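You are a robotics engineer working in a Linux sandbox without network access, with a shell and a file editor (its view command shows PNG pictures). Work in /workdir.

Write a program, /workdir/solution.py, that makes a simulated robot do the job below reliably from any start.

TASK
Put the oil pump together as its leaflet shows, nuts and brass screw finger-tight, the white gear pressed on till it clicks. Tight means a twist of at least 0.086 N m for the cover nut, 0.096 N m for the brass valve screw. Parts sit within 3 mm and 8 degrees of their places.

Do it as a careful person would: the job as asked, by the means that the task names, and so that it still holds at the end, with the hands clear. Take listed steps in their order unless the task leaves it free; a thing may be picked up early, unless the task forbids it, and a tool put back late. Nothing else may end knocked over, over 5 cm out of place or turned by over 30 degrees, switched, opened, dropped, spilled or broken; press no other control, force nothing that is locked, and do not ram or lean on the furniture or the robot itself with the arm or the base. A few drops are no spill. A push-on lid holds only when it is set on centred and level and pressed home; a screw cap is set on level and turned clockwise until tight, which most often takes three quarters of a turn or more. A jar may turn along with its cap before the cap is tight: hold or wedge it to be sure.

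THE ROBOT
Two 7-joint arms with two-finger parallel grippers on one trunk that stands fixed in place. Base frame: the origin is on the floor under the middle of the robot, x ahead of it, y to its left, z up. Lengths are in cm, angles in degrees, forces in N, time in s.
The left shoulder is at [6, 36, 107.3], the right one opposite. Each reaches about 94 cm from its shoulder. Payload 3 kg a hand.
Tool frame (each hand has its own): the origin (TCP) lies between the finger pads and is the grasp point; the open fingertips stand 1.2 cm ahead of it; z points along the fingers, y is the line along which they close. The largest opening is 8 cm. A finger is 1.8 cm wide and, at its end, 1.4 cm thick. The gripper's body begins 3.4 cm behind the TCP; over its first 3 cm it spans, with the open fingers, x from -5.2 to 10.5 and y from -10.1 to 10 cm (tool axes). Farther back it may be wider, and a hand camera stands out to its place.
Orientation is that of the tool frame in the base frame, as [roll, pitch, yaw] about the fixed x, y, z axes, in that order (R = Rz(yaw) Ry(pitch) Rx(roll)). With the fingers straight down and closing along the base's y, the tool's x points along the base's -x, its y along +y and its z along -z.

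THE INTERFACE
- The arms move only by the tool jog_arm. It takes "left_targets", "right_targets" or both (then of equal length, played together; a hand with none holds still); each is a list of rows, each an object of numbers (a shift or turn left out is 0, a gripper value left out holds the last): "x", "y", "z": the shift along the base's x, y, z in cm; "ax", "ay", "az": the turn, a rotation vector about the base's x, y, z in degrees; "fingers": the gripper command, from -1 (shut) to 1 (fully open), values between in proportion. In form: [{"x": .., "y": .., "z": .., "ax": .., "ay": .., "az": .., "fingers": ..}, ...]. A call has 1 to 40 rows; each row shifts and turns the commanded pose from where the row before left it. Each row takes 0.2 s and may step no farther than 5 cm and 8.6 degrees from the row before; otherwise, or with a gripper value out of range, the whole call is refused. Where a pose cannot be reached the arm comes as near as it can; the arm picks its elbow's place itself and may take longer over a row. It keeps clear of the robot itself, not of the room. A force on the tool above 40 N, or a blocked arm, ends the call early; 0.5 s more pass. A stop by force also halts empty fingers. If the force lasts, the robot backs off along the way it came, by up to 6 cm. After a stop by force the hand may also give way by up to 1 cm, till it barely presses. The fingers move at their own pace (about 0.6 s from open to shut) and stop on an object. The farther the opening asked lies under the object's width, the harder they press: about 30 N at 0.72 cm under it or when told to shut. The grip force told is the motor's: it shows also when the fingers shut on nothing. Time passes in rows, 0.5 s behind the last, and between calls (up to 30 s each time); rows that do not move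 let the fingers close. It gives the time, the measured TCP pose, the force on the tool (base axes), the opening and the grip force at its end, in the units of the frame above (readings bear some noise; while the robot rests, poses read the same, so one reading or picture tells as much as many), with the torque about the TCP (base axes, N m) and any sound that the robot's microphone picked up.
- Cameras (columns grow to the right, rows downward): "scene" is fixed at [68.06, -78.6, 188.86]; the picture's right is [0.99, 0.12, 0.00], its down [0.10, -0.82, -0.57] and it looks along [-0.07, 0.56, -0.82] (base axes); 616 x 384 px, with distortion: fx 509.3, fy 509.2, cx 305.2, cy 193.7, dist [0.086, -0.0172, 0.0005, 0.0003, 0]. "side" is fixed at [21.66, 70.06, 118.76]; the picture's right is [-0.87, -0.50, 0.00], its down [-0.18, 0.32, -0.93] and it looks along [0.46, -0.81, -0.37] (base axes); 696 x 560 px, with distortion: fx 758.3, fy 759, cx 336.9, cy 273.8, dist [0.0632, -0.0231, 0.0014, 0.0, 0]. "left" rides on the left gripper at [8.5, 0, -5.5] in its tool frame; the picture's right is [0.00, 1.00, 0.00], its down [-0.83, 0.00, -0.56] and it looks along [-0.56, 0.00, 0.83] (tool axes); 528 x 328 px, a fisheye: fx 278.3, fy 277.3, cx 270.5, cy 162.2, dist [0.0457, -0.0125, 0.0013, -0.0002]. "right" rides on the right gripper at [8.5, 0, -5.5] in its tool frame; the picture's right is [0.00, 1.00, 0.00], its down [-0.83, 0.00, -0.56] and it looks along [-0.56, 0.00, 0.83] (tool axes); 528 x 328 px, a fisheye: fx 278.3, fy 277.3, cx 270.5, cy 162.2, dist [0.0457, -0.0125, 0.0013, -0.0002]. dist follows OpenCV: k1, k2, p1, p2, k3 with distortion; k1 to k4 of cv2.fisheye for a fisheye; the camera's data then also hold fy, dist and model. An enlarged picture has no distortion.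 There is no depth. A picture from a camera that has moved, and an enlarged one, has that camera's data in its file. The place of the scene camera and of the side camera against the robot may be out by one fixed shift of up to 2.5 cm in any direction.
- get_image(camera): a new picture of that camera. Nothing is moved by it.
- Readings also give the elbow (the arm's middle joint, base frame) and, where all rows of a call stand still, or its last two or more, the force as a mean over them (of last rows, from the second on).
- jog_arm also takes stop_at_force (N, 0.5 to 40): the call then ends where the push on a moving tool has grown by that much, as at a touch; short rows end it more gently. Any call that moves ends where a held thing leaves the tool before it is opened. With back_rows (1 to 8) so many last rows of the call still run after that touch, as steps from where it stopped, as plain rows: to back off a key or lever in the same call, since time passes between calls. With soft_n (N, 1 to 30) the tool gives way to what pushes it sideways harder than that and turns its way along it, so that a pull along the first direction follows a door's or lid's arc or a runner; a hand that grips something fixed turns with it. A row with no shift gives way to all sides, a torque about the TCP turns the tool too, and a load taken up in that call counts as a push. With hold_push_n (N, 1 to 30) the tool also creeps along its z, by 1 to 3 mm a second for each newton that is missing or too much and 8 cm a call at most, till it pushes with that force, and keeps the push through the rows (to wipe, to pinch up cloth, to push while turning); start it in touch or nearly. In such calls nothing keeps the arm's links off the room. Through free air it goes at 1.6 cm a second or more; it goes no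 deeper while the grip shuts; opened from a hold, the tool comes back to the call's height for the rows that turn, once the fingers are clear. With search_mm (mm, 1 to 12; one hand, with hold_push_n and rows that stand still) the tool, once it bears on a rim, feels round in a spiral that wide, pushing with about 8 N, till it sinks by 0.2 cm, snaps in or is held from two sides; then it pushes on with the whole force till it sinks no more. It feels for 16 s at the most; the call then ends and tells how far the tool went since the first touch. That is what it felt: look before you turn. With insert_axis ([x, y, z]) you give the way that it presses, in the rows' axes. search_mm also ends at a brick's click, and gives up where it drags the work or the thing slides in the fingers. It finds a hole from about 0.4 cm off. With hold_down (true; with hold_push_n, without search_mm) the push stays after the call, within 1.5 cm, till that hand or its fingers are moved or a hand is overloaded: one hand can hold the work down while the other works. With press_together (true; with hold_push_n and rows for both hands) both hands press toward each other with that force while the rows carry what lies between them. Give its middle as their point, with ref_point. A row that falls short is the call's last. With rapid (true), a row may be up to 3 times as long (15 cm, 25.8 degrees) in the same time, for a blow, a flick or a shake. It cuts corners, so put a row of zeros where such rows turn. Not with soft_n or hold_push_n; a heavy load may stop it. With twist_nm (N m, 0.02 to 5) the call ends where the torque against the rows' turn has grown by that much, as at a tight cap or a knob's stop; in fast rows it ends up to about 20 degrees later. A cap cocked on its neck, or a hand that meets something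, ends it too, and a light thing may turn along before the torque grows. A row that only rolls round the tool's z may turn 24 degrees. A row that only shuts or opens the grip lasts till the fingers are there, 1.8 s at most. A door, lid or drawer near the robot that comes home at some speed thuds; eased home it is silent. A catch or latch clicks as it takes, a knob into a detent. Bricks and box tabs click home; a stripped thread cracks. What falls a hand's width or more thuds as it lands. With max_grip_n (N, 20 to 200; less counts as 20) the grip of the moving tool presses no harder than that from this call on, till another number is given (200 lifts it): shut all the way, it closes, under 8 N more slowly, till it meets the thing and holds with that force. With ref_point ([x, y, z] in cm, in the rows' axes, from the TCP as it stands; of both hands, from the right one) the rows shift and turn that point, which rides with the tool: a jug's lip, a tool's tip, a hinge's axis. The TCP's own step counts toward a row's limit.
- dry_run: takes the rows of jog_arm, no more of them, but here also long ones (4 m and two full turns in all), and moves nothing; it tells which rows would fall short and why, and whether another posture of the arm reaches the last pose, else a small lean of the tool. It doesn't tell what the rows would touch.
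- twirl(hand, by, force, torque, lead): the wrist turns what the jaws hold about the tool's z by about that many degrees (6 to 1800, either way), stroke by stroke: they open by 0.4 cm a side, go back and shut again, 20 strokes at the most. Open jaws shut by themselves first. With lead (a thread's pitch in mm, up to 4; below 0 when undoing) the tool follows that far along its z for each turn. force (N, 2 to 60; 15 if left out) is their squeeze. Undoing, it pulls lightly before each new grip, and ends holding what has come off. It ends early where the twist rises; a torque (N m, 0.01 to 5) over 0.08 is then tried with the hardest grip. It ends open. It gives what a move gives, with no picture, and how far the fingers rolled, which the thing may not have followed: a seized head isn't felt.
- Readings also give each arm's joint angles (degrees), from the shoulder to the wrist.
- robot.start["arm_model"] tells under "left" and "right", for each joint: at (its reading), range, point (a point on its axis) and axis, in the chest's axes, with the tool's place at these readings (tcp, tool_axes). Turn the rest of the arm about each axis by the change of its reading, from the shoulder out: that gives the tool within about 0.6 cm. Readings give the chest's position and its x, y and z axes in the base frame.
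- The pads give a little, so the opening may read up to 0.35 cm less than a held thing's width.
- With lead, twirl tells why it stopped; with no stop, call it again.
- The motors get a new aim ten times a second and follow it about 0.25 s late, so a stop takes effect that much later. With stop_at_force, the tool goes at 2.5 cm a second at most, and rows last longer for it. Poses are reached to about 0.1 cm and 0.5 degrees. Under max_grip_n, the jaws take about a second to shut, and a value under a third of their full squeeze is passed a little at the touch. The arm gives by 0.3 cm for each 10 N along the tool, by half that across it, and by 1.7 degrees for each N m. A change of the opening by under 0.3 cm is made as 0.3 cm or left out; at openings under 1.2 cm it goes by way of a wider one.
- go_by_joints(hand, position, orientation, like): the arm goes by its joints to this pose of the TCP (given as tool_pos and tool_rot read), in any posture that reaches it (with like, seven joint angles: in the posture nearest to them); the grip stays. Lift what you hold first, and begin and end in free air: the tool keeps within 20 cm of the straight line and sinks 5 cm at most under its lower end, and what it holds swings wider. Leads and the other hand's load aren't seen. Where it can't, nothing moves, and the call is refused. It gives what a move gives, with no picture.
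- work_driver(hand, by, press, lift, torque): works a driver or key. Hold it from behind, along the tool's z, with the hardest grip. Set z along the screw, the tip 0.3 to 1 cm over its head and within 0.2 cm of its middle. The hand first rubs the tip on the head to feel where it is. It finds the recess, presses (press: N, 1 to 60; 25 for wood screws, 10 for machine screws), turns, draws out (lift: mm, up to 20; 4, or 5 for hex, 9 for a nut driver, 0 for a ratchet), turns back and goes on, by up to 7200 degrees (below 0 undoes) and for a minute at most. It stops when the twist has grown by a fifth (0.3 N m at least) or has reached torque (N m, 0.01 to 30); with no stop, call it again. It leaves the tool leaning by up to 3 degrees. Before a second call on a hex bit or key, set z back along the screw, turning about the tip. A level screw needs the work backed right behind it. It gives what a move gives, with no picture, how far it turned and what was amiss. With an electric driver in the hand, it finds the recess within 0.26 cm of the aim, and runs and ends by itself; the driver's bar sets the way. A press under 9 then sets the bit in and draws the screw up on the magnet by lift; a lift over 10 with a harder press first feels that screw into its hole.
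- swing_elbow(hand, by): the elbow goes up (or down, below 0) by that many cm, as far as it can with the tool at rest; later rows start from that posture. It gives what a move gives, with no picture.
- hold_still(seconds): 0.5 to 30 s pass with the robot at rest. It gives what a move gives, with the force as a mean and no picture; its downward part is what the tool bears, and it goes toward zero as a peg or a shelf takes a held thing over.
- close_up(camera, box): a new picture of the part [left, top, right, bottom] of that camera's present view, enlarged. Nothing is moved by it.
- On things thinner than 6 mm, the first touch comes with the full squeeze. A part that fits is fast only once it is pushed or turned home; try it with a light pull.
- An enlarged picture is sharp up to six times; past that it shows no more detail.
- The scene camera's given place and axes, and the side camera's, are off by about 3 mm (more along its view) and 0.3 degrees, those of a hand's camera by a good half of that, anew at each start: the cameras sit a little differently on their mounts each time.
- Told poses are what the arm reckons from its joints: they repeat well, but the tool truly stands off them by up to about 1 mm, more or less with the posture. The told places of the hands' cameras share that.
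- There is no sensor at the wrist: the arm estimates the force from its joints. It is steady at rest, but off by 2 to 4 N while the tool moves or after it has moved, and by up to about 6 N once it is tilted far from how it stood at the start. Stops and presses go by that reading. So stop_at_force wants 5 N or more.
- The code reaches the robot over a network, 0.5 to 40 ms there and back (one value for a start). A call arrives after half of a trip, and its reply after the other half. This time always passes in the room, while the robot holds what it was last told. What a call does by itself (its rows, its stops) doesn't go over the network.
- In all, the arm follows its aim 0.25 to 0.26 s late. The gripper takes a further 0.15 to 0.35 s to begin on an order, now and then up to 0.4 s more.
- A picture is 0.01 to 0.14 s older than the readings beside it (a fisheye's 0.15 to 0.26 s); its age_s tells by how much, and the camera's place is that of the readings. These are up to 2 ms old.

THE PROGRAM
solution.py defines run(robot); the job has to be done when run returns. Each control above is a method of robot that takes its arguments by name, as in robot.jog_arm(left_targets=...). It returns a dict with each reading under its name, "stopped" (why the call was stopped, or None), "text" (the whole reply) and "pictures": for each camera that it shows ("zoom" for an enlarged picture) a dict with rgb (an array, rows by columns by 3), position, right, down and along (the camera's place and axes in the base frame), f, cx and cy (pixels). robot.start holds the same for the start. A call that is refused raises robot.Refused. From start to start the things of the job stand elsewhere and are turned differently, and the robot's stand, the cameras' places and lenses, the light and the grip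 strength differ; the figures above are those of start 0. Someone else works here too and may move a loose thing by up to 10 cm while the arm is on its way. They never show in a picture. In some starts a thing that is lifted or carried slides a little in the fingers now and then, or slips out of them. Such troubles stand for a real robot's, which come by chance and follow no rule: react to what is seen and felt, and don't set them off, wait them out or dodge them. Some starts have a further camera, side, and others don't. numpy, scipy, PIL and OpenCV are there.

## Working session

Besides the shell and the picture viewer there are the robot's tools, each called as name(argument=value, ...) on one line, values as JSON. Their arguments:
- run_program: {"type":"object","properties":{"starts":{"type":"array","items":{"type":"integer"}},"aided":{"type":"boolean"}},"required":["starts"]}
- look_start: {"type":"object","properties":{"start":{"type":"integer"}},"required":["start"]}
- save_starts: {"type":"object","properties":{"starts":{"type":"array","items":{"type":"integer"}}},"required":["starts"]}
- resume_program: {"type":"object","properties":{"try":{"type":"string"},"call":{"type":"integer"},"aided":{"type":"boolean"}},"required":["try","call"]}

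Start 0 reads:
t: 0.0
left_tool_pos: [64.5, 20.12, 102.27]
left_tool_rot: [179.9, 0.0, 179.9]
left_wrist_force: [0.0, 0.0, 0.0]
left_torque: [0.0, 0.0, 0.0]
left_gripper_width: 8.0
left_gripper_force: 0.1
left_joint angles: [10.3, 12.6, 5.2, 109.5, -1.4, 58.0, 16.0]
left_elbow: [20.51, 32.59, 136.4]
right_tool_pos: [52.16, -22.02, 106.03]
right_tool_rot: [-180.0, 0.1, -180.0]
right_wrist_force: [0.0, 0.0, 0.0]
right_torque: [0.0, 0.0, 0.0]
right_gripper_width: 8.0
right_gripper_force: 0.0
right_joint angles: [11.7, -10.5, 5.0, 132.1, 1.0, 58.3, 16.1]
right_elbow: [8.08, -34.81, 139.89]
chest position: [0.0, 0.01, 107.29]
chest axes: [[1.0, 0.0, 0.0], [0.0, 1.0, 0.0], [0.0, 0.0, 1.0]]
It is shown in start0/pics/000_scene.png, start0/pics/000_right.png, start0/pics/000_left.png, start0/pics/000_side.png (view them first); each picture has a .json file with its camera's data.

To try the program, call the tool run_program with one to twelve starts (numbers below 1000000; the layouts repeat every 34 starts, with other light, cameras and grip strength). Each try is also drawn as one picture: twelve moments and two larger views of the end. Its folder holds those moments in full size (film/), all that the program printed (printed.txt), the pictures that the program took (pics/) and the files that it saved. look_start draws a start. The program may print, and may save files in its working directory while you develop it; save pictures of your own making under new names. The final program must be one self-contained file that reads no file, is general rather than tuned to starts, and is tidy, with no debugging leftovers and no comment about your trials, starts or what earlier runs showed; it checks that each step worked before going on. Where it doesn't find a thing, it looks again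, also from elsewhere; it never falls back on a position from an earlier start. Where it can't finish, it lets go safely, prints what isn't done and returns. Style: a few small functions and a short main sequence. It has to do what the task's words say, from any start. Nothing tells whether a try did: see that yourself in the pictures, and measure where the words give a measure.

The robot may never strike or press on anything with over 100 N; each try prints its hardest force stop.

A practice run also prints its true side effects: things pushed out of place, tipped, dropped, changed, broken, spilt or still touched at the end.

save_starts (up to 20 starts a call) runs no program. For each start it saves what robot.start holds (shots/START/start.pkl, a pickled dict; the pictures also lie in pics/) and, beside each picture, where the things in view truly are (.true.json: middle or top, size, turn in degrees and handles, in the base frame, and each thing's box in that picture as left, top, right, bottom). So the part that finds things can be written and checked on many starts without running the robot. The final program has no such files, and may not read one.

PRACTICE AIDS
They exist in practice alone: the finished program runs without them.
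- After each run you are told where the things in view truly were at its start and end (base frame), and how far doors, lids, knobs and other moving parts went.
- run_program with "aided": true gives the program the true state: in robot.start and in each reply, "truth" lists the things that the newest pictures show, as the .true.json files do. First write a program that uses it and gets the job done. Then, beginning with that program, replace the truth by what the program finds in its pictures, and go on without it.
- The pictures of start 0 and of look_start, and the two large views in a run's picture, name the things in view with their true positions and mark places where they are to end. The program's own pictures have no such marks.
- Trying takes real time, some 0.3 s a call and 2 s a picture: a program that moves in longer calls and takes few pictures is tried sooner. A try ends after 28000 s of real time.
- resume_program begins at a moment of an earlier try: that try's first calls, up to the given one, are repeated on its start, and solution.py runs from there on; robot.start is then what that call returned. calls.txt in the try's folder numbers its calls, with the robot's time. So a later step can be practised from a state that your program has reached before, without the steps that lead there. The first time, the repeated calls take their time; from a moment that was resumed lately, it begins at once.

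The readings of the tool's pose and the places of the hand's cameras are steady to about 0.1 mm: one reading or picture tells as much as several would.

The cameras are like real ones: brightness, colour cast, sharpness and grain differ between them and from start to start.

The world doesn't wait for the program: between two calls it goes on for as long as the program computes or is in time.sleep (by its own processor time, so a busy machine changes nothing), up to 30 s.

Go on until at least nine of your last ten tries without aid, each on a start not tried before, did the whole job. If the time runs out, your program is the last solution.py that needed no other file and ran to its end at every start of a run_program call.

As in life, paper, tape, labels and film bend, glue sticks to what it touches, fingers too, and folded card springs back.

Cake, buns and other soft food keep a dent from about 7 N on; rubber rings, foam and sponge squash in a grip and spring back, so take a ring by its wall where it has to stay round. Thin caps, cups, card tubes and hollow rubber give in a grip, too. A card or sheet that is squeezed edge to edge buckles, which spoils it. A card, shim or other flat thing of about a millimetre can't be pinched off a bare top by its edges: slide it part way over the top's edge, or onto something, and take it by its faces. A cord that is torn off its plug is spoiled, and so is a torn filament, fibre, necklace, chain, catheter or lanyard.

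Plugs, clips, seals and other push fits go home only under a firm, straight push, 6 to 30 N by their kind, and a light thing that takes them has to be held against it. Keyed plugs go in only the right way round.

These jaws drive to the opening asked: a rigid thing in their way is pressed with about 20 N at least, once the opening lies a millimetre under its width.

```bash
cd /workdir; ls -laR . | head -50; cat start0/pics/*.json | head -150; nproc; free -g; python3 -c "import cv2, scipy, numpy; print(cv2.__version__, scipy.__version__, numpy.__version__)"
```

```text
.:
total 16
drwxr-xr-x  4 agent agent 4096 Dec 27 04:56 .
drwxr-xr-x 22 root  root  4096 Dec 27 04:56 ..
drwxr-xr-x  2 agent agent 4096 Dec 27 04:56 pics
drwxr-xr-x  3 agent agent 4096 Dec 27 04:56 start0

./pics:
total 8
drwxr-xr-x 2 agent agent 4096 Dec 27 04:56 .
drwxr-xr-x 4 agent agent 4096 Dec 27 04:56 ..

./start0:
total 12
drwxr-xr-x 3 agent agent 4096 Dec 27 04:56 .
drwxr-xr-x 4 agent agent 4096 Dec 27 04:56 ..
drwxr-xr-x 2 agent agent 4096 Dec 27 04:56 pics

./start0/pics:
total 1420
drwxr-xr-x 2 agent agent   4096 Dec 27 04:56 .
drwxr-xr-x 3 agent agent   4096 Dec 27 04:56 ..
-rw-r--r-- 1 agent agent    271 Jan  1  1970 000_left.json
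-rw-r--r-- 1 agent agent 237228 Jan  1  1970 000_left.png
-rw-r--r-- 1 agent agent    273 Jan  1  1970 000_right.json
-rw-r--r-- 1 agent agent 256244 Jan  1  1970 000_right.png
-rw-r--r-- 1 agent agent    269 Jan  1  1970 000_scene.json
-rw-r--r-- 1 agent agent 348854 Jan  1  1970 000_scene.png
-rw-r--r-- 1 agent agent    272 Jan  1  1970 000_side.json
-rw-r--r-- 1 agent agent 580571 Jan  1  1970 000_side.png
{"position": [56.04, 20.15, 107.79], "right": [0.0043, 1.0, 0.0006], "down": [0.8273, -0.0039, 0.5618], "along": [0.5618, -0.0019, -0.8273], "f": 278.3, "cx": 270.5, "cy": 162.2, "fy": 277.3, "dist": [0.0457, -0.0125, 0.0013, -0.0002], "model": "fisheye", "age_s": 0.179}{"position": [43.68, -21.97, 111.56], "right": [0.0022, 1.0, -0.0012], "down": [0.8265, -0.0011, 0.5629], "along": [0.5629, -0.0022, -0.8265], "f": 278.3, "cx": 270.5, "cy": 162.2, "fy": 277.3, "dist": [0.0457, -0.0125, 0.0013, -0.0002], "model": "fisheye", "age_s": 0.253}{"position": [68.06, -78.6, 188.86], "right": [0.9922, 0.1248, 0.0], "down": [0.1026, -0.816, -0.5689], "along": [-0.071, 0.5644, -0.8224], "f": 509.3, "cx": 305.2, "cy": 193.7, "fy": 509.2, "dist": [0.086, -0.0172, 0.0005, 0.0003, 0], "model": "radial", "age_s": 0.05}{"position": [21.66, 70.06, 118.76], "right": [-0.8686, -0.4955, 0.0], "down": [-0.1824, 0.3197, -0.9298], "along": [0.4607, -0.8076, -0.3681], "f": 758.3, "cx": 336.9, "cy": 273.8, "fy": 759.0, "dist": [0.0632, -0.0231, 0.0014, 0.0, 0], "model": "radial", "age_s": 0.037}2
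               total        used        free      shared  buff/cache   available
Mem:               3           0           3           0           0           3
Swap:              0           0           0
4.12.0 1.16.1 2.3.5
```

View /workdir/start0/pics/000_scene.png

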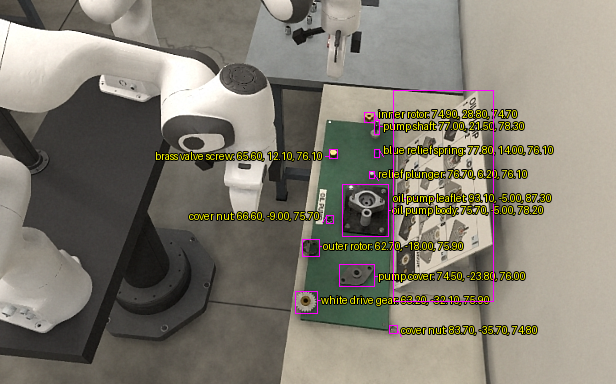

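View /workdir/start0/pics/000_right.png

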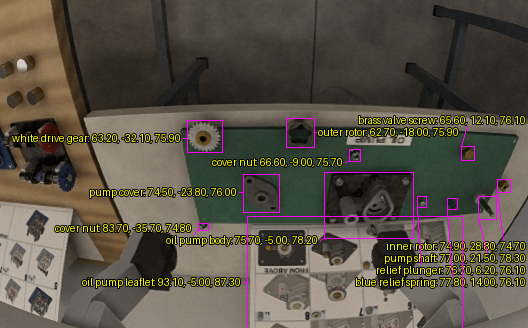

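View /workdir/start0/pics/000_left.png

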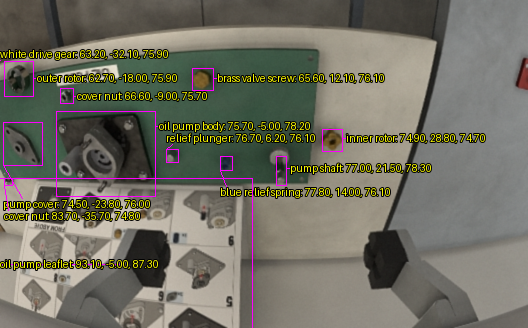

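View /workdir/start0/pics/000_side.png

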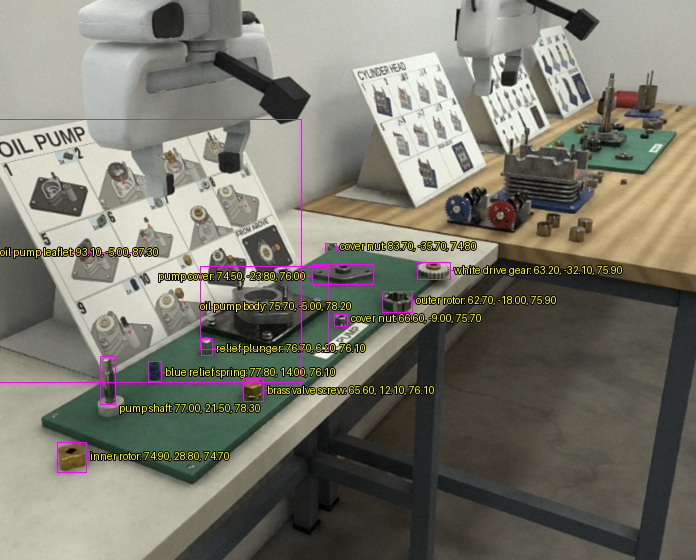

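save_starts(starts=[0,1,2,3,4,5,6,7,8,9,10,11,12,13,14,15,16])

```text
shots/0: start.pkl, pics/000_scene.true.json, pics/000_right.true.json, pics/000_left.true.json, pics/000_side.true.json
shots/1: start.pkl, pics/000_scene.true.json, pics/000_right.true.json, pics/000_left.true.json, pics/000_side.true.json
shots/2: start.pkl, pics/000_scene.true.json, pics/000_right.true.json, pics/000_left.true.json, pics/000_side.true.json
shots/3: start.pkl, pics/000_scene.true.json, pics/000_right.true.json, pics/000_left.true.json, pics/000_side.true.json
shots/4: start.pkl, pics/000_scene.true.json, pics/000_right.true.json, pics/000_left.true.json, pics/000_side.true.json
shots/5: start.pkl, pics/000_scene.true.json, pics/000_right.true.json, pics/000_left.true.json, pics/000_side.true.json
shots/6: start.pkl, pics/000_scene.true.json, pics/000_right.true.json, pics/000_left.true.json, pics/000_side.true.json
shots/7: start.pkl, pics/000_scene.true.json, pics/000_right.true.json, pics/000_left.true.json, pics/000_side.true.json
shots/8: start.pkl, pics/000_scene.true.json, pics/000_right.true.json, pics/000_left.true.json, pics/000_side.true.json
shots/9: start.pkl, pics/000_scene.true.json, pics/000_right.true.json, pics/000_left.true.json, pics/000_side.true.json
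shots/10: start.pkl, pics/000_scene.true.json, pics/000_right.true.json, pics/000_left.true.json, pics/000_side.true.json
shots/11: start.pkl, pics/000_scene.true.json, pics/000_right.true.json, pics/000_left.true.json, pics/000_side.true.json
shots/12: start.pkl, pics/000_scene.true.json, pics/000_right.true.json, pics/000_left.true.json, pics/000_side.true.json
shots/13: start.pkl, pics/000_scene.true.json, pics/000_right.true.json, pics/000_left.true.json, pics/000_side.true.json
shots/14: start.pkl, pics/000_scene.true.json, pics/000_right.true.json, pics/000_left.true.json, pics/000_side.true.json
shots/15: start.pkl, pics/000_scene.true.json, pics/000_right.true.json, pics/000_left.true.json, pics/000_side.true.json
shots/16: start.pkl, pics/000_scene.true.json, pics/000_right.true.json, pics/000_left.true.json, pics/000_side.true.json
```

save_starts(starts=[17,18,19,20,21,22,23,24,25,26,27,28,29,30,31,32,33])

```text
shots/17: start.pkl, pics/000_scene.true.json, pics/000_right.true.json, pics/000_left.true.json, pics/000_side.true.json
shots/18: start.pkl, pics/000_scene.true.json, pics/000_right.true.json, pics/000_left.true.json, pics/000_side.true.json
shots/19: start.pkl, pics/000_scene.true.json, pics/000_right.true.json, pics/000_left.true.json, pics/000_side.true.json
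shots/20: start.pkl, pics/000_scene.true.json, pics/000_right.true.json, pics/000_left.true.json, pics/000_side.true.json
shots/21: start.pkl, pics/000_scene.true.json, pics/000_right.true.json, pics/000_left.true.json, pics/000_side.true.json
shots/22: start.pkl, pics/000_scene.true.json, pics/000_right.true.json, pics/000_left.true.json, pics/000_side.true.json
shots/23: start.pkl, pics/000_scene.true.json, pics/000_right.true.json, pics/000_left.true.json, pics/000_side.true.json
shots/24: start.pkl, pics/000_scene.true.json, pics/000_right.true.json, pics/000_left.true.json, pics/000_side.true.json
shots/25: start.pkl, pics/000_scene.true.json, pics/000_right.true.json, pics/000_left.true.json, pics/000_side.true.json
shots/26: start.pkl, pics/000_scene.true.json, pics/000_right.true.json, pics/000_left.true.json, pics/000_side.true.json
shots/27: start.pkl, pics/000_scene.true.json, pics/000_right.true.json, pics/000_left.true.json, pics/000_side.true.json
shots/28: start.pkl, pics/000_scene.true.json, pics/000_right.true.json, pics/000_left.true.json, pics/000_side.true.json
shots/29: start.pkl, pics/000_scene.true.json, pics/000_right.true.json, pics/000_left.true.json, pics/000_side.true.json
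shots/30: start.pkl, pics/000_scene.true.json, pics/000_right.true.json, pics/000_left.true.json, pics/000_side.true.json
shots/31: start.pkl, pics/000_scene.true.json, pics/000_right.true.json, pics/000_left.true.json, pics/000_side.true.json
shots/32: start.pkl, pics/000_scene.true.json, pics/000_right.true.json, pics/000_left.true.json, pics/000_side.true.json
shots/33: start.pkl, pics/000_scene.true.json, pics/000_right.true.json, pics/000_left.true.json, pics/000_side.true.json
```

```bash
cd /workdir; ls shots/0 shots/0/pics; cat shots/0/pics/000_scene.true.json; python3 -c "
import pickle,pprint
d=pickle.load(open('shots/0/start.pkl','rb'))
for k,v in d.items():
    if k=='pictures':
        for c,p in v.items(): print(c,{a:(b if a!='rgb' else b.shape) for a,b in p.items()})
    else: print(k, v)
"
```

```text
shots/0:
pics
start.pkl

shots/0/pics:
000_left.json
000_left.png
000_left.true.json
000_right.json
000_right.png
000_right.true.json
000_scene.json
000_scene.png
000_scene.true.json
000_side.json
000_side.png
000_side.true.json
{"time_s": 0.0, "things": [{"name": "outer rotor", "centre": [62.7, -18.0, 75.9], "size": [4.2, 4.2, 1.4], "yaw": -109.0, "tilt": 0, "foot_top_z": [75.2, 76.6], "box": [302, 239, 319, 256]}, {"name": "inner rotor", "centre": [74.9, 28.8, 74.7], "size": [2.8, 2.8, 1.4], "yaw": -81.0, "tilt": 0, "foot_top_z": [74.0, 75.4], "box": [364, 112, 374, 122]}, {"name": "pump shaft", "centre": [77.0, 21.5, 78.3], "size": [1.2, 1.2, 6.2], "yaw": -90.0, "tilt": 0, "foot_top_z": [75.2, 81.4], "box": [374, 120, 379, 134]}, {"name": "pump cover", "centre": [74.5, -23.8, 76.0], "size": [5.5, 9.3, 1.7], "yaw": 123.0, "tilt": 0, "foot_top_z": [75.2, 76.9], "box": [339, 264, 374, 286]}, {"name": "relief plunger", "centre": [76.7, 6.2, 76.1], "size": [1.2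, 1.2, 1.8], "yaw": -119.0, "tilt": 0, "foot_top_z": [75.2, 77.0], "box": [369, 171, 374, 178]}, {"name": "blue relief spring", "centre": [77.8, 14.0, 76.1], "size": [1.2, 1.2, 1.9], "yaw": 37.0, "tilt": 0, "foot_top_z": [75.2, 77.1], "box": [374, 149, 379, 157]}, {"name": "cover nut", "centre": [66.6, -9.0, 75.7], "size": [1.7, 1.7, 1.1], "yaw": 40.0, "tilt": 0, "foot_top_z": [75.2, 76.3], "box": [326, 215, 333, 223]}, {"name": "cover nut", "centre": [83.7, -35.7, 74.8], "size": [1.7, 1.7, 1.1], "yaw": 64.0, "tilt": 102, "foot_top_z": [73.8, 75.7], "box": [389, 325, 397, 333]}, {"name": "white drive gear", "centre": [63.2, -32.1, 75.9], "size": [5.0, 5.0, 1.4], "yaw": -116.0, "tilt": 0, "foot_top_z": [75.2, 76.6], "box": [295, 291, 317, 313]}, {"name": "brass valve screw", "centre": [65.6, 12.1, 76.1], "size": [2.2, 1.9, 1.9], "yaw": -55.0, "tilt": 0, "foot_top_z": [75.2, 77.1], "box": [329, 149, 337, 158]}, {"name": "oil pump body", "centre": [75.7, -5.0, 78.2], "size": [14.6, 11.2, 6.1], "yaw": -90.0, "tilt": 0, "foot_top_z": [75.2, 81.3], "box": [342, 184, 388, 236]}, {"name": "oil pump leaflet", "centre": [93.1, -5.0, 87.3], "size": [42.0, 19.3, 26.5], "yaw": -90.0, "tilt": 0, "foot_top_z": [74.0, 100.5], "box": [393, 90, 493, 301]}]}stopped None
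text t: 0.0
left_tool_pos: [64.5, 20.12, 102.27]
left_tool_rot: [179.9, 0.0, 179.9]
left_wrist_force: [0.0, 0.0, 0.0]
left_torque: [0.0, 0.0, 0.0]
left_gripper_width: 8.0
left_gripper_force: 0.1
left_joint angles: [10.3, 12.6, 5.2, 109.5, -1.4, 58.0, 16.0]
left_elbow: [20.51, 32.59, 136.4]
right_tool_pos: [52.16, -22.02, 106.03]
right_tool_rot: [-180.0, 0.1, -180.0]
right_wrist_force: [0.0, 0.0, 0.0]
right_torque: [0.0, 0.0, 0.0]
right_gripper_width: 8.0
right_gripper_force: 0.0
right_joint angles: [11.7, -10.5, 5.0, 132.1, 1.0, 58.3, 16.1]
right_elbow: [8.08, -34.81, 139.89]
chest position: [0.0, 0.01, 107.29]
chest axes: [[1.0, 0.0, 0.0], [0.0, 1.0, 0.0], [0.0, 0.0, 1.0]]
t 0.0
left_tool_pos [64.5, 20.12, 102.27]
left_tool_rot [179.9, 0.0, 179.9]
left_wrist_force [0.0, 0.0, 0.0]
left_torque [0.0, 0.0, 0.0]
left_gripper_width 8.0
left_gripper_force 0.1
left_joint angles [10.3, 12.6, 5.2, 109.5, -1.4, 58.0, 16.0]
left_elbow [20.51, 32.59, 136.4]
right_tool_pos [52.16, -22.02, 106.03]
right_tool_rot [-180.0, 0.1, -180.0]
right_wrist_force [0.0, 0.0, 0.0]
right_torque [0.0, 0.0, 0.0]
right_gripper_width 8.0
right_gripper_force 0.0
right_joint angles [11.7, -10.5, 5.0, 132.1, 1.0, 58.3, 16.1]
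right_elbow [8.08, -34.81, 139.89]
chest position [0.0, 0.01, 107.29]
chest axes [[1.0, 0.0, 0.0], [0.0, 1.0, 0.0], [0.0, 0.0, 1.0]]
scene {'position': array([ 68.06, -78.6 , 188.86]), 'right': array([0.9922, 0.1248, 0.    ]), 'down': array([ 0.1026, -0.816 , -0.5689]), 'along': array([-0.071 ,  0.5644, -0.8224]), 'f': 509.3, 'cx': 305.2, 'cy': 193.7, 'fy': 509.2, 'dist': array([ 0.086 , -0.0172,  0.0005,  0.0003,  0.    ]), 'model': 'radial', 'age_s': 0.05, 'rgb': (384, 616, 3)}
right {'position': array([ 43.68, -21.97, 111.56]), 'right': array([ 0.0022,  1.    , -0.0012]), 'down': array([ 0.8265, -0.0011,  0.5629]), 'along': array([ 0.5629, -0.0022, -0.8265]), 'f': 278.3, 'cx': 270.5, 'cy': 162.2, 'fy': 277.3, 'dist': array([ 0.0457, -0.0125,  0.0013, -0.0002]), 'model': 'fisheye', 'age_s': 0.253, 'rgb': (328, 528, 3)}
left {'position': array([ 56.04,  20.15, 107.79]), 'right': array([4.3e-03, 1.0e+00, 6.0e-04]), 'down': array([ 0.8273, -0.0039,  0.5618]), 'along': array([ 0.5618, -0.0019, -0.8273]), 'f': 278.3, 'cx': 270.5, 'cy': 162.2, 'fy': 277.3, 'dist': array([ 0.0457, -0.0125,  0.0013, -0.0002]), 'model': 'fisheye', 'age_s': 0.179, 'rgb': (328, 528, 3)}
side {'position': array([ 21.66,  70.06, 118.76]), 'right': array([-0.8686, -0.4955,  0.    ]), 'down': array([-0.1824,  0.3197, -0.9298]), 'along': array([ 0.4607, -0.8076, -0.3681]), 'f': 758.3, 'cx': 336.9, 'cy': 273.8, 'fy': 759.0, 'dist': array([ 0.0632, -0.0231,  0.0014,  0.    ,  0.    ]), 'model': 'radial', 'age_s': 0.037, 'rgb': (560, 696, 3)}
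arm_model {'left': {'at': [10.31, 12.58, 5.21, 109.52, -1.4, 58.01, 16.01], 'range': [[-164.0, 164.0], [-99.0, 99.0], [-164.0, 164.0], [6.0, 174.0], [-164.0, 164.0], [-33.0, 179.0], [-209.0, 119.0]], 'point': [[6.0, 36.0, 0.0], [6.0, 36.0, 0.0], [12.77, 34.77, 30.84], [20.53, 32.6, 29.05], [56.06, 22.54, 15.67], [56.06, 22.54, 15.67], [64.51, 20.11, 4.96]], 'axis': [[0.0, 0.0, -1.0], [0.1789, 0.9839, 0.0], [-0.2143, 0.039, -0.976], [0.2654, 0.9639, -0.0198], [-0.8144, 0.2351, 0.5305], [0.278, 0.9606, 0.001], [0.0006, -0.0012, 1.0]], 'slides': [False, False, False, False, False, False, False], 'tcp': [64.5, 20.12, -5.04], 'tool_axes': [[-1.0, 0.0023, 0.0006], [0.0023, 1.0, 0.0012], [-0.0006, 0.0012, -1.0]]}, 'right': {'at': [11.68, -10.47, 5.0, 132.13, 1.03, 58.26, 16.07], 'range': [[-164.0, 164.0], [-99.0, 99.0], [-164.0, 164.0], [6.0, 174.0], [-164.0, 164.0], [-33.0, 179.0], [-209.0, 119.0]], 'point': [[6.0, -36.0, 0.0], [6.0, -36.0, 0.0], [0.38, -37.16, 31.07], [8.15, -34.82, 32.57], [43.67, -24.45, 19.41], [43.67, -24.45, 19.41], [52.14, -22.02, 8.72]], 'axis': [[0.0, 0.0, 1.0], [-0.2025, 0.9793, 0.0], [-0.178, -0.0368, 0.9833], [-0.2855, 0.9582, -0.0158], [0.8178, 0.235, -0.5254], [-0.2765, 0.961, -0.0005], [0.0009, -0.0002, -1.0]], 'slides': [False, False, False, False, False, False, False], 'tcp': [52.15, -22.03, -1.28], 'tool_axes': [[-1.0, 0.0003, -0.0009], [0.0003, 1.0, -0.0002], [0.0009, -0.0002, -1.0]]}}
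```

```bash
cd /workdir; cat > showstarts.py <<'E'
import json,pickle,numpy as np
for s in range(34):
    th={}
    L=[]
    for c in ['scene','side','left','right']:
        try: t=json.load(open(f'shots/{s}/pics/000_{c}.true.json'))['things']
        except Exception as e: continue
        for x in t:
            k=(x['name'],tuple(x['centre']))
            th[k]=x
    d=pickle.load(open(f'shots/{s}/start.pkl','rb'))
    print('== start',s,list(d['pictures']),d['left_tool_pos'],d['right_tool_pos'],d['chest position'])
    for k in sorted(th):
        x=th[k]
        print('   %-20s'%x['name'],x['centre'],x['size'],x['yaw'],x['tilt'],x['foot_top_z'])
E
python3 showstarts.py > starts.txt; head -130 starts.txt
```

```text
== start 0 ['scene', 'right', 'left', 'side'] [64.5, 20.12, 102.27] [52.16, -22.02, 106.03] [0.0, 0.01, 107.29]
   blue relief spring   [77.8, 14.0, 76.1] [1.2, 1.2, 1.9] 37.0 0 [75.2, 77.1]
   brass valve screw    [65.6, 12.1, 76.1] [2.2, 1.9, 1.9] -55.0 0 [75.2, 77.1]
   cover nut            [66.6, -9.0, 75.7] [1.7, 1.7, 1.1] 40.0 0 [75.2, 76.3]
   cover nut            [83.7, -35.7, 74.8] [1.7, 1.7, 1.1] 64.0 102 [73.8, 75.7]
   inner rotor          [74.9, 28.8, 74.7] [2.8, 2.8, 1.4] -81.0 0 [74.0, 75.4]
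   oil pump body        [75.7, -5.0, 78.2] [14.6, 11.2, 6.1] -90.0 0 [75.2, 81.3]
   oil pump leaflet     [93.1, -5.0, 87.3] [42.0, 19.3, 26.5] -90.0 0 [74.0, 100.5]
   outer rotor          [62.7, -18.0, 75.9] [4.2, 4.2, 1.4] -109.0 0 [75.2, 76.6]
   pump cover           [74.5, -23.8, 76.0] [5.5, 9.3, 1.7] 123.0 0 [75.2, 76.9]
   pump shaft           [77.0, 21.5, 78.3] [1.2, 1.2, 6.2] -90.0 0 [75.2, 81.4]
   relief plunger       [76.7, 6.2, 76.1] [1.2, 1.2, 1.8] -119.0 0 [75.2, 77.0]
   white drive gear     [63.2, -32.1, 75.9] [5.0, 5.0, 1.4] -116.0 0 [75.2, 76.6]
== start 1 ['scene', 'right', 'left', 'side'] [53.02, 17.08, 101.13] [55.81, -39.48, 107.39] [0.01, 0.0, 107.31]
   blue inlet camshaft  [70.2, -66.5, 77.4] [14.4, 5.1, 5.1] -90.0 0 [74.9, 80.0]
   blue relief spring   [77.9, 27.1, 74.9] [1.2, 1.2, 1.9] -164.0 0 [74.0, 75.9]
   brass valve screw    [65.0, -6.0, 76.1] [2.2, 1.9, 1.9] 30.0 0 [75.2, 77.1]
   bucket tappet        [48.7, -62.5, 75.1] [2.6, 2.6, 2.2] -90.0 0 [74.0, 76.2]
   bucket tappet        [54.5, -62.5, 75.1] [2.6, 2.6, 2.2] -90.0 0 [74.0, 76.2]
   camshaft rest        [66.0, -67.3, 75.5] [13.2, 13.2, 3.1] -90.0 0 [74.0, 77.1]
   cover nut            [66.4, -29.2, 75.7] [1.7, 1.7, 1.1] 39.0 0 [75.2, 76.3]
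   cover nut            [72.5, -30.2, 75.7] [1.7, 1.7, 1.1] -128.0 0 [75.2, 76.3]
   inner rotor          [69.6, 14.5, 75.9] [2.8, 2.8, 1.4] -49.0 0 [75.2, 76.6]
   oil pump body        [75.7, -5.0, 78.2] [14.6, 11.2, 6.1] -90.0 0 [75.2, 81.3]
   outer rotor          [65.5, -16.4, 75.9] [4.2, 4.2, 1.4] -44.0 0 [75.2, 76.6]
   pump cover           [74.9, -21.1, 76.0] [5.5, 9.3, 1.7] -88.0 0 [75.2, 76.9]
   pump shaft           [77.0, 21.5, 78.3] [1.2, 1.2, 6.2] -90.0 0 [75.2, 81.4]
   red exhaust camshaft [61.8, -66.5, 77.4] [14.4, 5.1, 5.1] -90.0 0 [74.9, 80.0]
   relief plunger       [67.2, -0.8, 76.1] [1.2, 1.2, 1.8] -55.0 0 [75.2, 77.0]
   white drive gear     [68.7, -38.3, 75.3] [5.0, 5.0, 1.4] 45.0 15 [73.7, 76.9]
== start 2 ['scene', 'right', 'left', 'side'] [33.54, 67.71, 100.17] [57.88, -21.65, 109.78] [-0.0, 0.0, 107.3]
   blue relief spring   [68.2, 21.7, 76.1] [1.2, 1.2, 1.9] 107.0 0 [75.2, 77.1]
   brass valve screw    [91.8, 31.6, 74.9] [2.2, 1.9, 1.9] -22.0 0 [74.0, 75.9]
   cover nut            [76.3, -33.2, 74.5] [1.7, 1.7, 1.1] -123.0 0 [74.0, 75.1]
   cover nut            [78.7, -23.9, 75.7] [1.7, 1.7, 1.1] -67.0 0 [75.2, 76.3]
   inner rotor          [69.4, 9.7, 75.9] [2.8, 2.8, 1.4] 161.0 0 [75.2, 76.6]
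   outer rotor          [75.5, 19.5, 75.9] [4.2, 4.2, 1.4] -176.0 0 [75.2, 76.6]
   pump cover           [75.5, -15.0, 76.0] [5.5, 9.3, 1.7] -143.0 0 [75.2, 76.9]
   pump shaft           [82.0, 31.5, 78.3] [1.2, 1.2, 6.2] -90.0 0 [75.2, 81.4]
   relief plunger       [84.1, 22.2, 76.1] [1.2, 1.2, 1.8] -174.0 0 [75.2, 77.0]
   white drive gear     [68.9, -3.9, 75.9] [5.0, 5.0, 1.4] -107.0 0 [75.2, 76.6]
== start 3 ['scene', 'right', 'left', 'side'] [58.13, 17.13, 100.88] [53.98, -33.67, 100.34] [-0.0, 0.0, 107.29]
   blue relief spring   [66.1, 9.7, 76.1] [1.2, 1.2, 1.9] -38.0 0 [75.2, 77.1]
   brass valve screw    [71.4, 9.6, 76.1] [2.2, 1.9, 1.9] -59.0 0 [75.2, 77.1]
   bucket tappet        [48.7, -67.5, 75.1] [2.6, 2.6, 2.2] -90.0 0 [74.0, 76.2]
   bucket tappet        [54.5, -67.5, 75.1] [2.6, 2.6, 2.2] -90.0 0 [74.0, 76.2]
   cover nut            [63.2, -43.6, 74.5] [1.7, 1.7, 1.1] 53.0 0 [74.0, 75.1]
   cover nut            [81.2, -42.4, 74.5] [1.7, 1.7, 1.1] -121.0 0 [74.0, 75.1]
   inner rotor          [71.5, 15.2, 75.9] [2.8, 2.8, 1.4] 47.0 0 [75.2, 76.6]
   oil pump body        [75.7, -10.0, 78.2] [14.6, 11.2, 6.1] -90.0 0 [75.2, 81.3]
   outer rotor          [86.6, 17.6, 74.7] [4.2, 4.2, 1.4] -44.0 0 [74.0, 75.4]
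   pump cover           [73.9, -22.8, 76.0] [5.5, 9.3, 1.7] 71.0 0 [75.2, 76.9]
   pump shaft           [77.0, 16.5, 78.3] [1.2, 1.2, 6.2] -90.0 0 [75.2, 81.4]
   red exhaust camshaft [61.8, -71.5, 77.4] [14.4, 5.1, 5.1] -90.0 0 [74.9, 80.0]
   relief plunger       [61.7, -7.6, 74.9] [1.2, 1.2, 1.8] 85.0 0 [74.0, 75.8]
   white drive gear     [70.8, -34.4, 75.9] [5.0, 5.0, 1.4] 132.0 0 [75.2, 76.6]
== start 4 ['scene', 'right', 'left', 'side'] [49.12, 19.68, 100.79] [58.94, -20.26, 103.25] [-0.02, -0.0, 107.28]
   blue relief spring   [78.2, 15.3, 74.9] [1.2, 1.2, 1.9] -25.0 0 [74.0, 75.9]
   brass valve screw    [72.9, 22.4, 74.9] [2.2, 1.9, 1.9] -126.0 0 [74.0, 75.9]
   cover nut            [61.8, -37.8, 75.7] [1.7, 1.7, 1.1] 151.0 0 [75.2, 76.3]
   cover nut            [67.9, -23.2, 75.7] [1.7, 1.7, 1.1] -91.0 0 [75.2, 76.3]
   inner rotor          [59.2, 12.2, 75.9] [2.8, 2.8, 1.4] -126.0 0 [75.2, 76.6]
   oil pump body        [70.7, -10.0, 78.2] [14.6, 11.2, 6.1] -90.0 0 [75.2, 81.3]
   oil pump leaflet     [88.1, -10.0, 87.3] [42.0, 19.3, 26.5] -90.0 0 [74.0, 100.5]
   outer rotor          [66.4, 5.3, 75.9] [4.2, 4.2, 1.4] -62.0 0 [75.2, 76.6]
   pump cover           [69.7, -31.2, 76.0] [5.5, 9.3, 1.7] -145.0 0 [75.2, 76.9]
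   pump shaft           [72.0, 16.5, 78.3] [1.2, 1.2, 6.2] -90.0 0 [75.2, 81.4]
   relief plunger       [67.2, 19.6, 76.1] [1.2, 1.2, 1.8] -19.0 0 [75.2, 77.0]
   white drive gear     [60.2, -9.4, 75.9] [5.0, 5.0, 1.4] 24.0 0 [75.2, 76.6]
== start 5 ['scene', 'right', 'left', 'side'] [54.33, 9.84, 103.16] [47.34, -38.38, 99.99] [0.01, 0.0, 107.31]
   blue relief spring   [68.8, 11.5, 76.1] [1.2, 1.2, 1.9] 46.0 0 [75.2, 77.1]
   brass valve screw    [62.2, -9.8, 76.1] [2.2, 1.9, 1.9] 79.0 0 [75.2, 77.1]
   bucket tappet        [43.7, -72.5, 75.1] [2.6, 2.6, 2.2] -90.0 0 [74.0, 76.2]
   bucket tappet        [49.5, -72.5, 75.1] [2.6, 2.6, 2.2] -90.0 0 [74.0, 76.2]
   cover nut            [58.1, -42.0, 75.7] [1.7, 1.7, 1.1] 5.0 0 [75.2, 76.3]
   cover nut            [84.0, -43.6, 74.5] [1.7, 1.7, 1.1] 115.0 0 [74.0, 75.1]
   inner rotor          [74.5, 3.8, 75.9] [2.8, 2.8, 1.4] -107.0 0 [75.2, 76.6]
   oil pump body        [70.7, -15.0, 78.2] [14.6, 11.2, 6.1] -90.0 0 [75.2, 81.3]
   outer rotor          [65.4, 4.9, 75.9] [4.2, 4.2, 1.4] -56.0 0 [75.2, 76.6]
   pump cover           [66.2, -31.0, 76.0] [5.5, 9.3, 1.7] 76.0 0 [75.2, 76.9]
   pump shaft           [72.0, 11.5, 78.3] [1.2, 1.2, 6.2] -90.0 0 [75.2, 81.4]
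   red exhaust camshaft [56.8, -76.5, 77.4] [14.4, 5.1, 5.1] -90.0 0 [74.9, 80.0]
   relief plunger       [56.7, -5.8, 74.9] [1.2, 1.2, 1.8] 133.0 0 [74.0, 75.8]
   white drive gear     [66.7, -43.1, 75.9] [5.0, 5.0, 1.4] 168.0 0 [75.2, 76.6]
== start 6 ['scene', 'right', 'left', 'side'] [53.93, 21.79, 100.93] [63.79, -28.75, 102.89] [-0.01, -0.0, 107.29]
   blue inlet camshaft  [65.2, -66.5, 77.4] [14.4, 5.1, 5.1] -90.0 0 [74.9, 80.0]
   blue relief spring   [65.1, 19.6, 76.1] [1.2, 1.2, 1.9] 149.0 0 [75.2, 77.1]
   brass valve screw    [59.9, -5.7, 76.1] [2.2, 1.9, 1.9] -29.0 0 [75.2, 77.1]
   cover nut            [68.9, -43.9, 74.5] [1.7, 1.7, 1.1] 90.0 0 [74.0, 75.1]
   cover nut            [72.7, -32.8, 75.7] [1.7, 1.7, 1.1] -25.0 0 [75.2, 76.3]
   inner rotor          [59.1, 12.1, 75.9] [2.8, 2.8, 1.4] -78.0 0 [75.2, 76.6]
   oil pump body        [70.7, -5.0, 78.2] [14.6, 11.2, 6.1] -90.0 0 [75.2, 81.3]
   oil pump leaflet     [87.9, -7.9, 87.3] [42.0, 19.3, 26.5] -89.0 0 [74.0, 100.5]
   outer rotor          [68.1, 14.1, 75.9] [4.2, 4.2, 1.4] -161.0 0 [75.2, 76.6]
   pump cover           [67.5, -22.8, 76.0] [5.5, 9.3, 1.7] -98.0 0 [75.2, 76.9]
   pump shaft           [72.0, 21.5, 78.3] [1.2, 1.2, 6.2] -90.0 0 [75.2, 81.4]
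   relief plunger       [69.9, 6.5, 76.1] [1.2, 1.2, 1.8] 14.0 0 [75.2, 77.0]
   white drive gear     [66.6, -31.4, 75.9] [5.0, 5.0, 1.4] -169.0 0 [75.2, 76.6]
== start 7 ['scene', 'right', 'left', 'side'] [62.41, 16.0, 109.73] [45.96, -33.66, 108.85] [0.0, 0.01, 107.3]
   blue relief spring   [80.3, 1.4, 76.1] [1.2, 1.2, 1.9] 7.0 0 [75.2, 77.1]
   brass valve screw    [74.8, -2.7, 76.1] [2.2, 1.9, 1.9] 107.0 0 [75.2, 77.1]
   cover nut            [71.4, -50.5, 74.5] [1.7, 1.7, 1.1] 163.0 0 [74.0, 75.1]
   cover nut            [84.2, -25.3, 75.7] [1.7, 1.7, 1.1] -112.0 0 [75.2, 76.3]
   inner rotor          [88.7, 17.0, 75.1] [2.8, 2.8, 1.4] -49.0 90 [73.1, 77.1]
   outer rotor          [75.5, 8.1, 75.9] [4.2, 4.2, 1.4] -71.0 0 [75.2, 76.6]
   pump cover           [72.3, -30.7, 76.0] [5.5, 9.3, 1.7] -2.0 0 [75.2, 76.9]
   pump shaft           [82.0, 11.5, 78.3] [1.2, 1.2, 6.2] -90.0 0 [75.2, 81.4]
   relief plunger       [81.8, 21.5, 74.9] [1.2, 1.2, 1.8] 156.0 0 [74.0, 75.8]
   white drive gear     [78.9, -40.5, 75.9] [5.0, 5.0, 1.4] -102.0 0 [75.2, 76.6]
== start 8 ['scene', 'right', 'left', 'side'] [49.11, 16.21, 104.63] [60.48, -30.72, 105.78] [-0.01, -0.01, 107.3]
   blue relief spring   [71.8, 7.9, 76.1] [1.2, 1.2, 1.9] 13.0 0 [75.2, 77.1]
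   brass valve screw    [81.1, 20.5, 76.1] [2.2, 1.9, 1.9] -75.0 0 [75.2, 77.1]
   bucket tappet        [54.5, -62.5, 75.1] [2.6, 2.6, 2.2] -90.0 0 [74.0, 76.2]
   cover nut            [66.5, -30.3, 75.7] [1.7, 1.7, 1.1] 22.0 0 [75.2, 76.3]
   cover nut            [68.0, -41.6, 74.5] [1.7, 1.7, 1.1] 125.0 0 [74.0, 75.1]
   inner rotor          [70.8, 28.4, 74.7] [2.8, 2.8, 1.4] -102.0 0 [74.0, 75.4]
   oil pump body        [75.7, -5.0, 78.2] [14.6, 11.2, 6.1] -90.0 0 [75.2, 81.3]
   outer rotor          [62.7, 19.5, 75.9] [4.2, 4.2, 1.4] -42.0 0 [75.2, 76.6]
   pump cover           [65.4, -18.4, 76.0] [5.5, 9.3, 1.7] -179.0 0 [75.2, 76.9]
   pump shaft           [77.0, 21.5, 78.3] [1.2, 1.2, 6.2] -90.0 0 [75.2, 81.4]
   relief plunger       [67.6, 3.9, 76.1] [1.2, 1.2, 1.8] 23.0 0 [75.2, 77.0]
   white drive gear     [75.7, -22.6, 75.9] [5.0, 5.0, 1.4] -29.0 0 [75.2, 76.6]
== start 9 ['scene', 'right', 'left', 'side'] [56.55, 20.67, 109.91] [51.18, -26.43, 108.39] [0.01, 0.0, 107.31]
   blue relief spring   [74.7, 5.5, 76.1] [1.2, 1.2, 1.9] 30.0 0 [75.2, 77.1]
   brass valve screw    [64.1, 8.1, 76.1] [2.2, 1.9, 1.9] 12.0 0 [75.2, 77.1]
   cover nut            [56.1, -7.9, 74.5] [1.7, 1.7, 1.1] -47.0 0 [74.0, 75.1]
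   cover nut            [64.6, -42.4, 74.5] [1.7, 1.7, 1.1] 29.0 0 [74.0, 75.1]
   inner rotor          [63.9, 27.8, 74.7] [2.8, 2.8, 1.4] 104.0 0 [74.0, 75.4]
   oil pump body        [70.7, -5.0, 78.2] [14.6, 11.2, 6.1] -90.0 0 [75.2, 81.3]
   outer rotor          [58.4, 16.8, 75.9] [4.2, 4.2, 1.4] -72.0 0 [75.2, 76.6]
```

```bash
cd /workdir; cat > showstarts2.py <<'E'
import json,pickle,numpy as np
names=['outer rotor','inner rotor','pump shaft','pump cover','relief plunger','blue relief spring','cover nut','white drive gear','brass valve screw','oil pump body']
for s in range(34):
    th={}
    for c in ['scene','side','left','right']:
        try: t=json.load(open(f'shots/{s}/pics/000_{c}.true.json'))['things']
        except Exception as e: continue
        for x in t:
            k=(x['name'],tuple(x['centre']))
            th[k]=x
    d=pickle.load(open(f'shots/{s}/start.pkl','rb'))
    sh=[x for x in th.values() if x['name']=='pump shaft']
    b=[x for x in th.values() if x['name']=='oil pump body']
    c=np.array(b[0]['centre'][:2]) if b else np.array(sh[0]['centre'][:2])-[1.3,26.5]
    o='%d %s body %s %s L%s R%s |'%(s,len(d['pictures']),c.round(1),b[0]['yaw'] if b else None,np.round(d['left_tool_pos']),np.round(d['right_tool_pos']))
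    n=0
    for k in sorted(th):
        x=th[k]
        if x['name'] in names and x['name']!='oil pump body':
            n+=1
            p=np.array(x['centre'][:2])-c
            o+=' %s(%.0f,%.0f%s)'%({'outer rotor':'OR','inner rotor':'IR','pump shaft':'SH','pump cover':'CV','relief plunger':'PL','blue relief spring':'SP','cover nut':'N','white drive gear':'G','brass valve screw':'BS'}[x['name']],p[0],p[1],(' TILT%d'%x['tilt']) if x['tilt'] else '')
    print(o,n)
E
python3 showstarts2.py
```

```text
0 4 body [75.7 -5. ] -90.0 L[ 64.  20. 102.] R[ 52. -22. 106.] | SP(2,19) BS(-10,17) N(-9,-4) N(8,-31 TILT102) IR(-1,34) OR(-13,-13) CV(-1,-19) SH(1,26) PL(1,11) G(-12,-27) 10
1 4 body [75.7 -5. ] -90.0 L[ 53.  17. 101.] R[ 56. -39. 107.] | SP(2,32) BS(-11,-1) N(-9,-24) N(-3,-25) IR(-6,20) OR(-10,-11) CV(-1,-16) SH(1,26) PL(-8,4) G(-7,-33 TILT15) 10
2 4 body [80.7  5. ] None L[ 34.  68. 100.] R[ 58. -22. 110.] | SP(-12,17) BS(11,27) N(-4,-38) N(-2,-29) IR(-11,5) OR(-5,14) CV(-5,-20) SH(1,26) PL(3,17) G(-12,-9) 10
3 4 body [ 75.7 -10. ] -90.0 L[ 58.  17. 101.] R[ 54. -34. 100.] | SP(-10,20) BS(-4,20) N(-12,-34) N(6,-32) IR(-4,25) OR(11,28) CV(-2,-13) SH(1,26) PL(-14,2) G(-5,-24) 10
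4 4 body [ 70.7 -10. ] -90.0 L[ 49.  20. 101.] R[ 59. -20. 103.] | SP(8,25) BS(2,32) N(-9,-28) N(-3,-13) IR(-12,22) OR(-4,15) CV(-1,-21) SH(1,26) PL(-4,30) G(-10,1) 10
5 4 body [ 70.7 -15. ] -90.0 L[ 54.  10. 103.] R[ 47. -38. 100.] | SP(-2,26) BS(-8,5) N(-13,-27) N(13,-29) IR(4,19) OR(-5,20) CV(-4,-16) SH(1,26) PL(-14,9) G(-4,-28) 10
6 4 body [70.7 -5. ] -90.0 L[ 54.  22. 101.] R[ 64. -29. 103.] | SP(-6,25) BS(-11,-1) N(-2,-39) N(2,-28) IR(-12,17) OR(-3,19) CV(-3,-18) SH(1,26) PL(-1,12) G(-4,-26) 10
7 4 body [ 80.7 -15. ] None L[ 62.  16. 110.] R[ 46. -34. 109.] | SP(-0,16) BS(-6,12) N(-9,-36) N(4,-10) IR(8,32 TILT90) OR(-5,23) CV(-8,-16) SH(1,26) PL(1,36) G(-2,-26) 10
8 4 body [75.7 -5. ] -90.0 L[ 49.  16. 105.] R[ 60. -31. 106.] | SP(-4,13) BS(5,26) N(-9,-25) N(-8,-37) IR(-5,33) OR(-13,24) CV(-10,-13) SH(1,26) PL(-8,9) G(0,-18) 10
9 4 body [70.7 -5. ] -90.0 L[ 57.  21. 110.] R[ 51. -26. 108.] | SP(4,10) BS(-7,13) N(-15,-3) N(-6,-37) IR(-7,33) OR(-12,22) CV(-5,-17) SH(1,26) PL(-9,6) G(2,-27) 10
10 4 body [ 80.7 -10. ] -90.0 L[ 52.  19. 102.] R[ 52. -29. 103.] | SP(-4,12) BS(-11,13) N(-3,-20) N(12,-28) IR(3,16) OR(-4,20) CV(-12,-8) SH(1,26) PL(-2,27) G(-10,-17) 10
11 4 body [75.7 -5. ] -90.0 L[ 61.  20. 110.] R[ 59. -30. 103.] | SP(-1,14) BS(8,27) N(-14,-18) N(1,-20) IR(-3,28) OR(-11,-4) CV(-6,-15) SH(1,26) PL(1,22) G(2,-27) 10
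12 4 body [ 70.7 -10. ] -90.0 L[ 51.  15. 103.] R[ 49. -22. 108.] | SP(-11,-3) BS(-6,12) N(-12,-19) N(-10,-9) IR(3,10) OR(6,34) CV(-1,-16) SH(1,26) PL(-11,20) G(-1,-25) 10
13 4 body [ 80.7 -10. ] None L[ 51.  14. 106.] R[ 53. -33. 107.] | SP(-7,19) BS(2,12) N(-9,-11) N(-0,-26) IR(-0,16) OR(-8,14) CV(-0,-17) SH(1,26) PL(6,12) G(-8,-34) 10
14 4 body [70.7 -5. ] -90.0 L[ 51.  28. 101.] R[ 48. -20. 104.] | SP(8,32) BS(-7,22) N(-9,-12) N(4,-26) IR(-1,17) OR(9,25 TILT19) CV(1,-18) SH(1,26) PL(3,35) G(-9,-33 TILT18) 10
15 4 body [80.7  5. ] -90.0 L[ 58.  29. 102.] R[ 58. -20. 102.] | SP(-2,-13) BS(6,33) N(-11,-11) N(2,-17) IR(3,20) OR(-6,19) CV(-12,-1) SH(1,26) PL(-5,13) G(-5,-19) 10
16 4 body [70.7 -5. ] -90.0 L[ 62.  27. 104.] R[ 64. -21. 102.] | SP(-13,24) BS(11,27) N(-5,12) N(-1,-37) IR(-9,19) OR(-0,20) CV(0,-14) SH(1,26) PL(6,34) G(-10,-20) 10
17 4 body [ 75.7 -10. ] -90.0 L[ 54.  28. 100.] R[ 57. -26. 109.] | SP(-6,11) BS(-2,21) N(-9,2) N(10,-30) IR(-11,7) OR(-11,34) CV(-3,-23) SH(1,26) PL(-4,14) G(-11,-4) 10
18 4 body [ 80.7 -15. ] None L[ 59.  16. 106.] R[ 46. -23. 110.] | SP(-5,18) BS(-8,24) N(-15,8) N(-2,-14) IR(8,28) OR(-0,35) CV(-10,-34 TILT12) SH(1,26) PL(-5,35) G(4,-28) 10
19 4 body [75.7 -5. ] -90.0 L[ 51.  21. 105.] R[ 59. -22. 107.] | SP(-7,11) BS(-11,6) N(-8,-10) N(1,-22) IR(-3,26) OR(11,26) CV(-0,-34 TILT11) SH(1,26) PL(-4,34) G(-2,-15) 10
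20 4 body [75.7 -5. ] -90.0 L[ 65.  25. 111.] R[ 48. -22. 105.] | SP(-6,10) BS(2,21) N(-8,-21) N(-3,-37) IR(2,15) OR(-5,16) CV(-2,-14) SH(1,26) PL(-1,35) G(-13,-14) 10
21 4 body [ 75.7 -10. ] -90.0 L[ 64.  16. 109.] R[ 51. -32. 109.] | SP(-4,26) BS(3,19) N(-5,-28) N(3,-26) IR(-1,-13) OR(-12,2) CV(-12,-21) SH(1,26) PL(8,31) G(-3,-19) 10
22 4 body [75.7 -5. ] -90.0 L[ 57.  26. 102.] R[ 64. -28. 106.] | SP(-9,22) BS(-4,26) N(-3,-13) N(10,-26) IR(-6,18) OR(9,27) CV(-3,-25) SH(1,26) PL(0,18) G(-9,-12) 10
23 4 body [ 70.7 -10. ] -90.0 L[ 59.  24. 101.] R[ 59. -28. 108.] | SP(-15,17) BS(-3,11) N(1,-14) N(4,-24) IR(-15,5 TILT90) OR(10,26) CV(-6,-22) SH(1,26) PL(-8,32) G(-9,-34) 10
24 4 body [65.7 -5. ] -90.0 L[ 59.  20. 107.] R[ 49. -20. 110.] | SP(-9,22) BS(4,14) N(-15,-12) N(3,-23) IR(-10,1) OR(-5,16) CV(-3,-13) SH(1,26) PL(7,32 TILT90) G(-10,-34 TILT14) 10
25 4 body [ 65.7 -10. ] -90.0 L[ 50.  24. 109.] R[ 58. -32. 104.] | SP(-3,14) BS(9,33) N(-10,-3) N(3,14) IR(-3,18) OR(-10,29) CV(-8,-17) SH(1,26) PL(-9,21) G(-2,-34) 10
26 4 body [75.7 -5. ] -90.0 L[ 48.  25. 104.] R[ 60. -23. 105.] | SP(-8,30) BS(-4,13) N(-12,-21) N(-8,-37) IR(-10,10) OR(-5,22) CV(-1,-21) SH(1,26) PL(0,13) G(-12,-8) 10
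27 4 body [ 75.7 -10. ] -90.0 L[ 55.  16. 105.] R[ 49. -29. 109.] | SP(-4,25) BS(-2,-15) N(2,11) N(14,-27) IR(1,15) OR(-9,-5) CV(-3,-34) SH(1,26) PL(-8,25) G(-3,-23) 10
28 4 body [ 80.7 -10. ] -90.0 L[ 57.  25. 109.] R[ 61. -24. 100.] | SP(-10,12) BS(-11,7) N(-9,0) N(1,-27) IR(-1,21) OR(-0,15) CV(1,-17) SH(1,26) PL(-8,16) G(-8,-29) 10
29 4 body [ 80.7 -10. ] -90.0 L[ 50.  23. 104.] R[ 58. -24. 100.] | SP(-1,-14) BS(-5,-12) N(-13,4) N(-9,-8) IR(-7,20) OR(-14,29 TILT30) CV(1,-29) SH(1,26) PL(-4,14) G(-9,-18) 10
30 4 body [80.7  0. ] -90.0 L[ 53.  26. 111.] R[ 66. -18. 102.] | SP(-2,11) BS(5,36) N(-15,-15 TILT96) N(-5,-16) IR(2,17) OR(-6,25) CV(-12,-2) SH(1,26) PL(0,22) G(-10,-24) 10
31 4 body [70.7 -5. ] -90.0 L[ 57.  25. 100.] R[ 54. -25. 103.] | SP(-0,22) BS(-5,14) N(-15,4 TILT101) N(-1,-28) IR(-9,-8) OR(-7,33) CV(-1,-19) SH(1,26) PL(-14,9) G(-9,-19) 10
32 4 body [80.7  5. ] -90.0 L[ 58.  36. 102.] R[ 60. -16. 109.] | SP(-5,26) BS(-10,33) N(-9,-8) N(-4,-15) IR(-14,1 TILT45) OR(2,-13) CV(-12,-27) SH(1,26) PL(-15,23) G(-1,-27) 10
33 4 body [70.7 -5. ] -90.0 L[ 58.  29. 110.] R[ 50. -25. 100.] | SP(-3,15) BS(3,34) N(-1,-37) N(4,-21) IR(2,14) OR(-4,21) CV(-12,-14) SH(1,26) PL(-5,34) G(-2,-20) 10
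```

```bash
cd /workdir; cat > mont.py <<'E'
import sys,cv2,numpy as np,pickle
def mont(ims,cols,out,size=None):
    if size: ims=[cv2.resize(i,size,interpolation=cv2.INTER_AREA) for i in ims]
    h=max(i.shape[0] for i in ims); w=max(i.shape[1] for i in ims)
    rows=(len(ims)+cols-1)//cols
    M=np.zeros((rows*h,cols*w,3),np.uint8)
    for k,i in enumerate(ims):
        M[k//cols*h:k//cols*h+i.shape[0],k%cols*w:k%cols*w+i.shape[1]]=i
    cv2.imwrite(out,M)
E
mkdir -p v; python3 -c "
from mont import *
ims=[]
for s in range(12):
    d=pickle.load(open(f'shots/{s}/start.pkl','rb'))
    ims.append(d['pictures']['scene']['rgb'][:,:,::-1].copy())
mont(ims,3,'v/scene.png')
ims=[]
for s in range(6):
    d=pickle.load(open(f'shots/{s}/start.pkl','rb'))
    ims.append(d['pictures']['side']['rgb'][:,:,::-1].copy())
mont(ims,3,'v/side.png')
"
```

```text
(no output)
```

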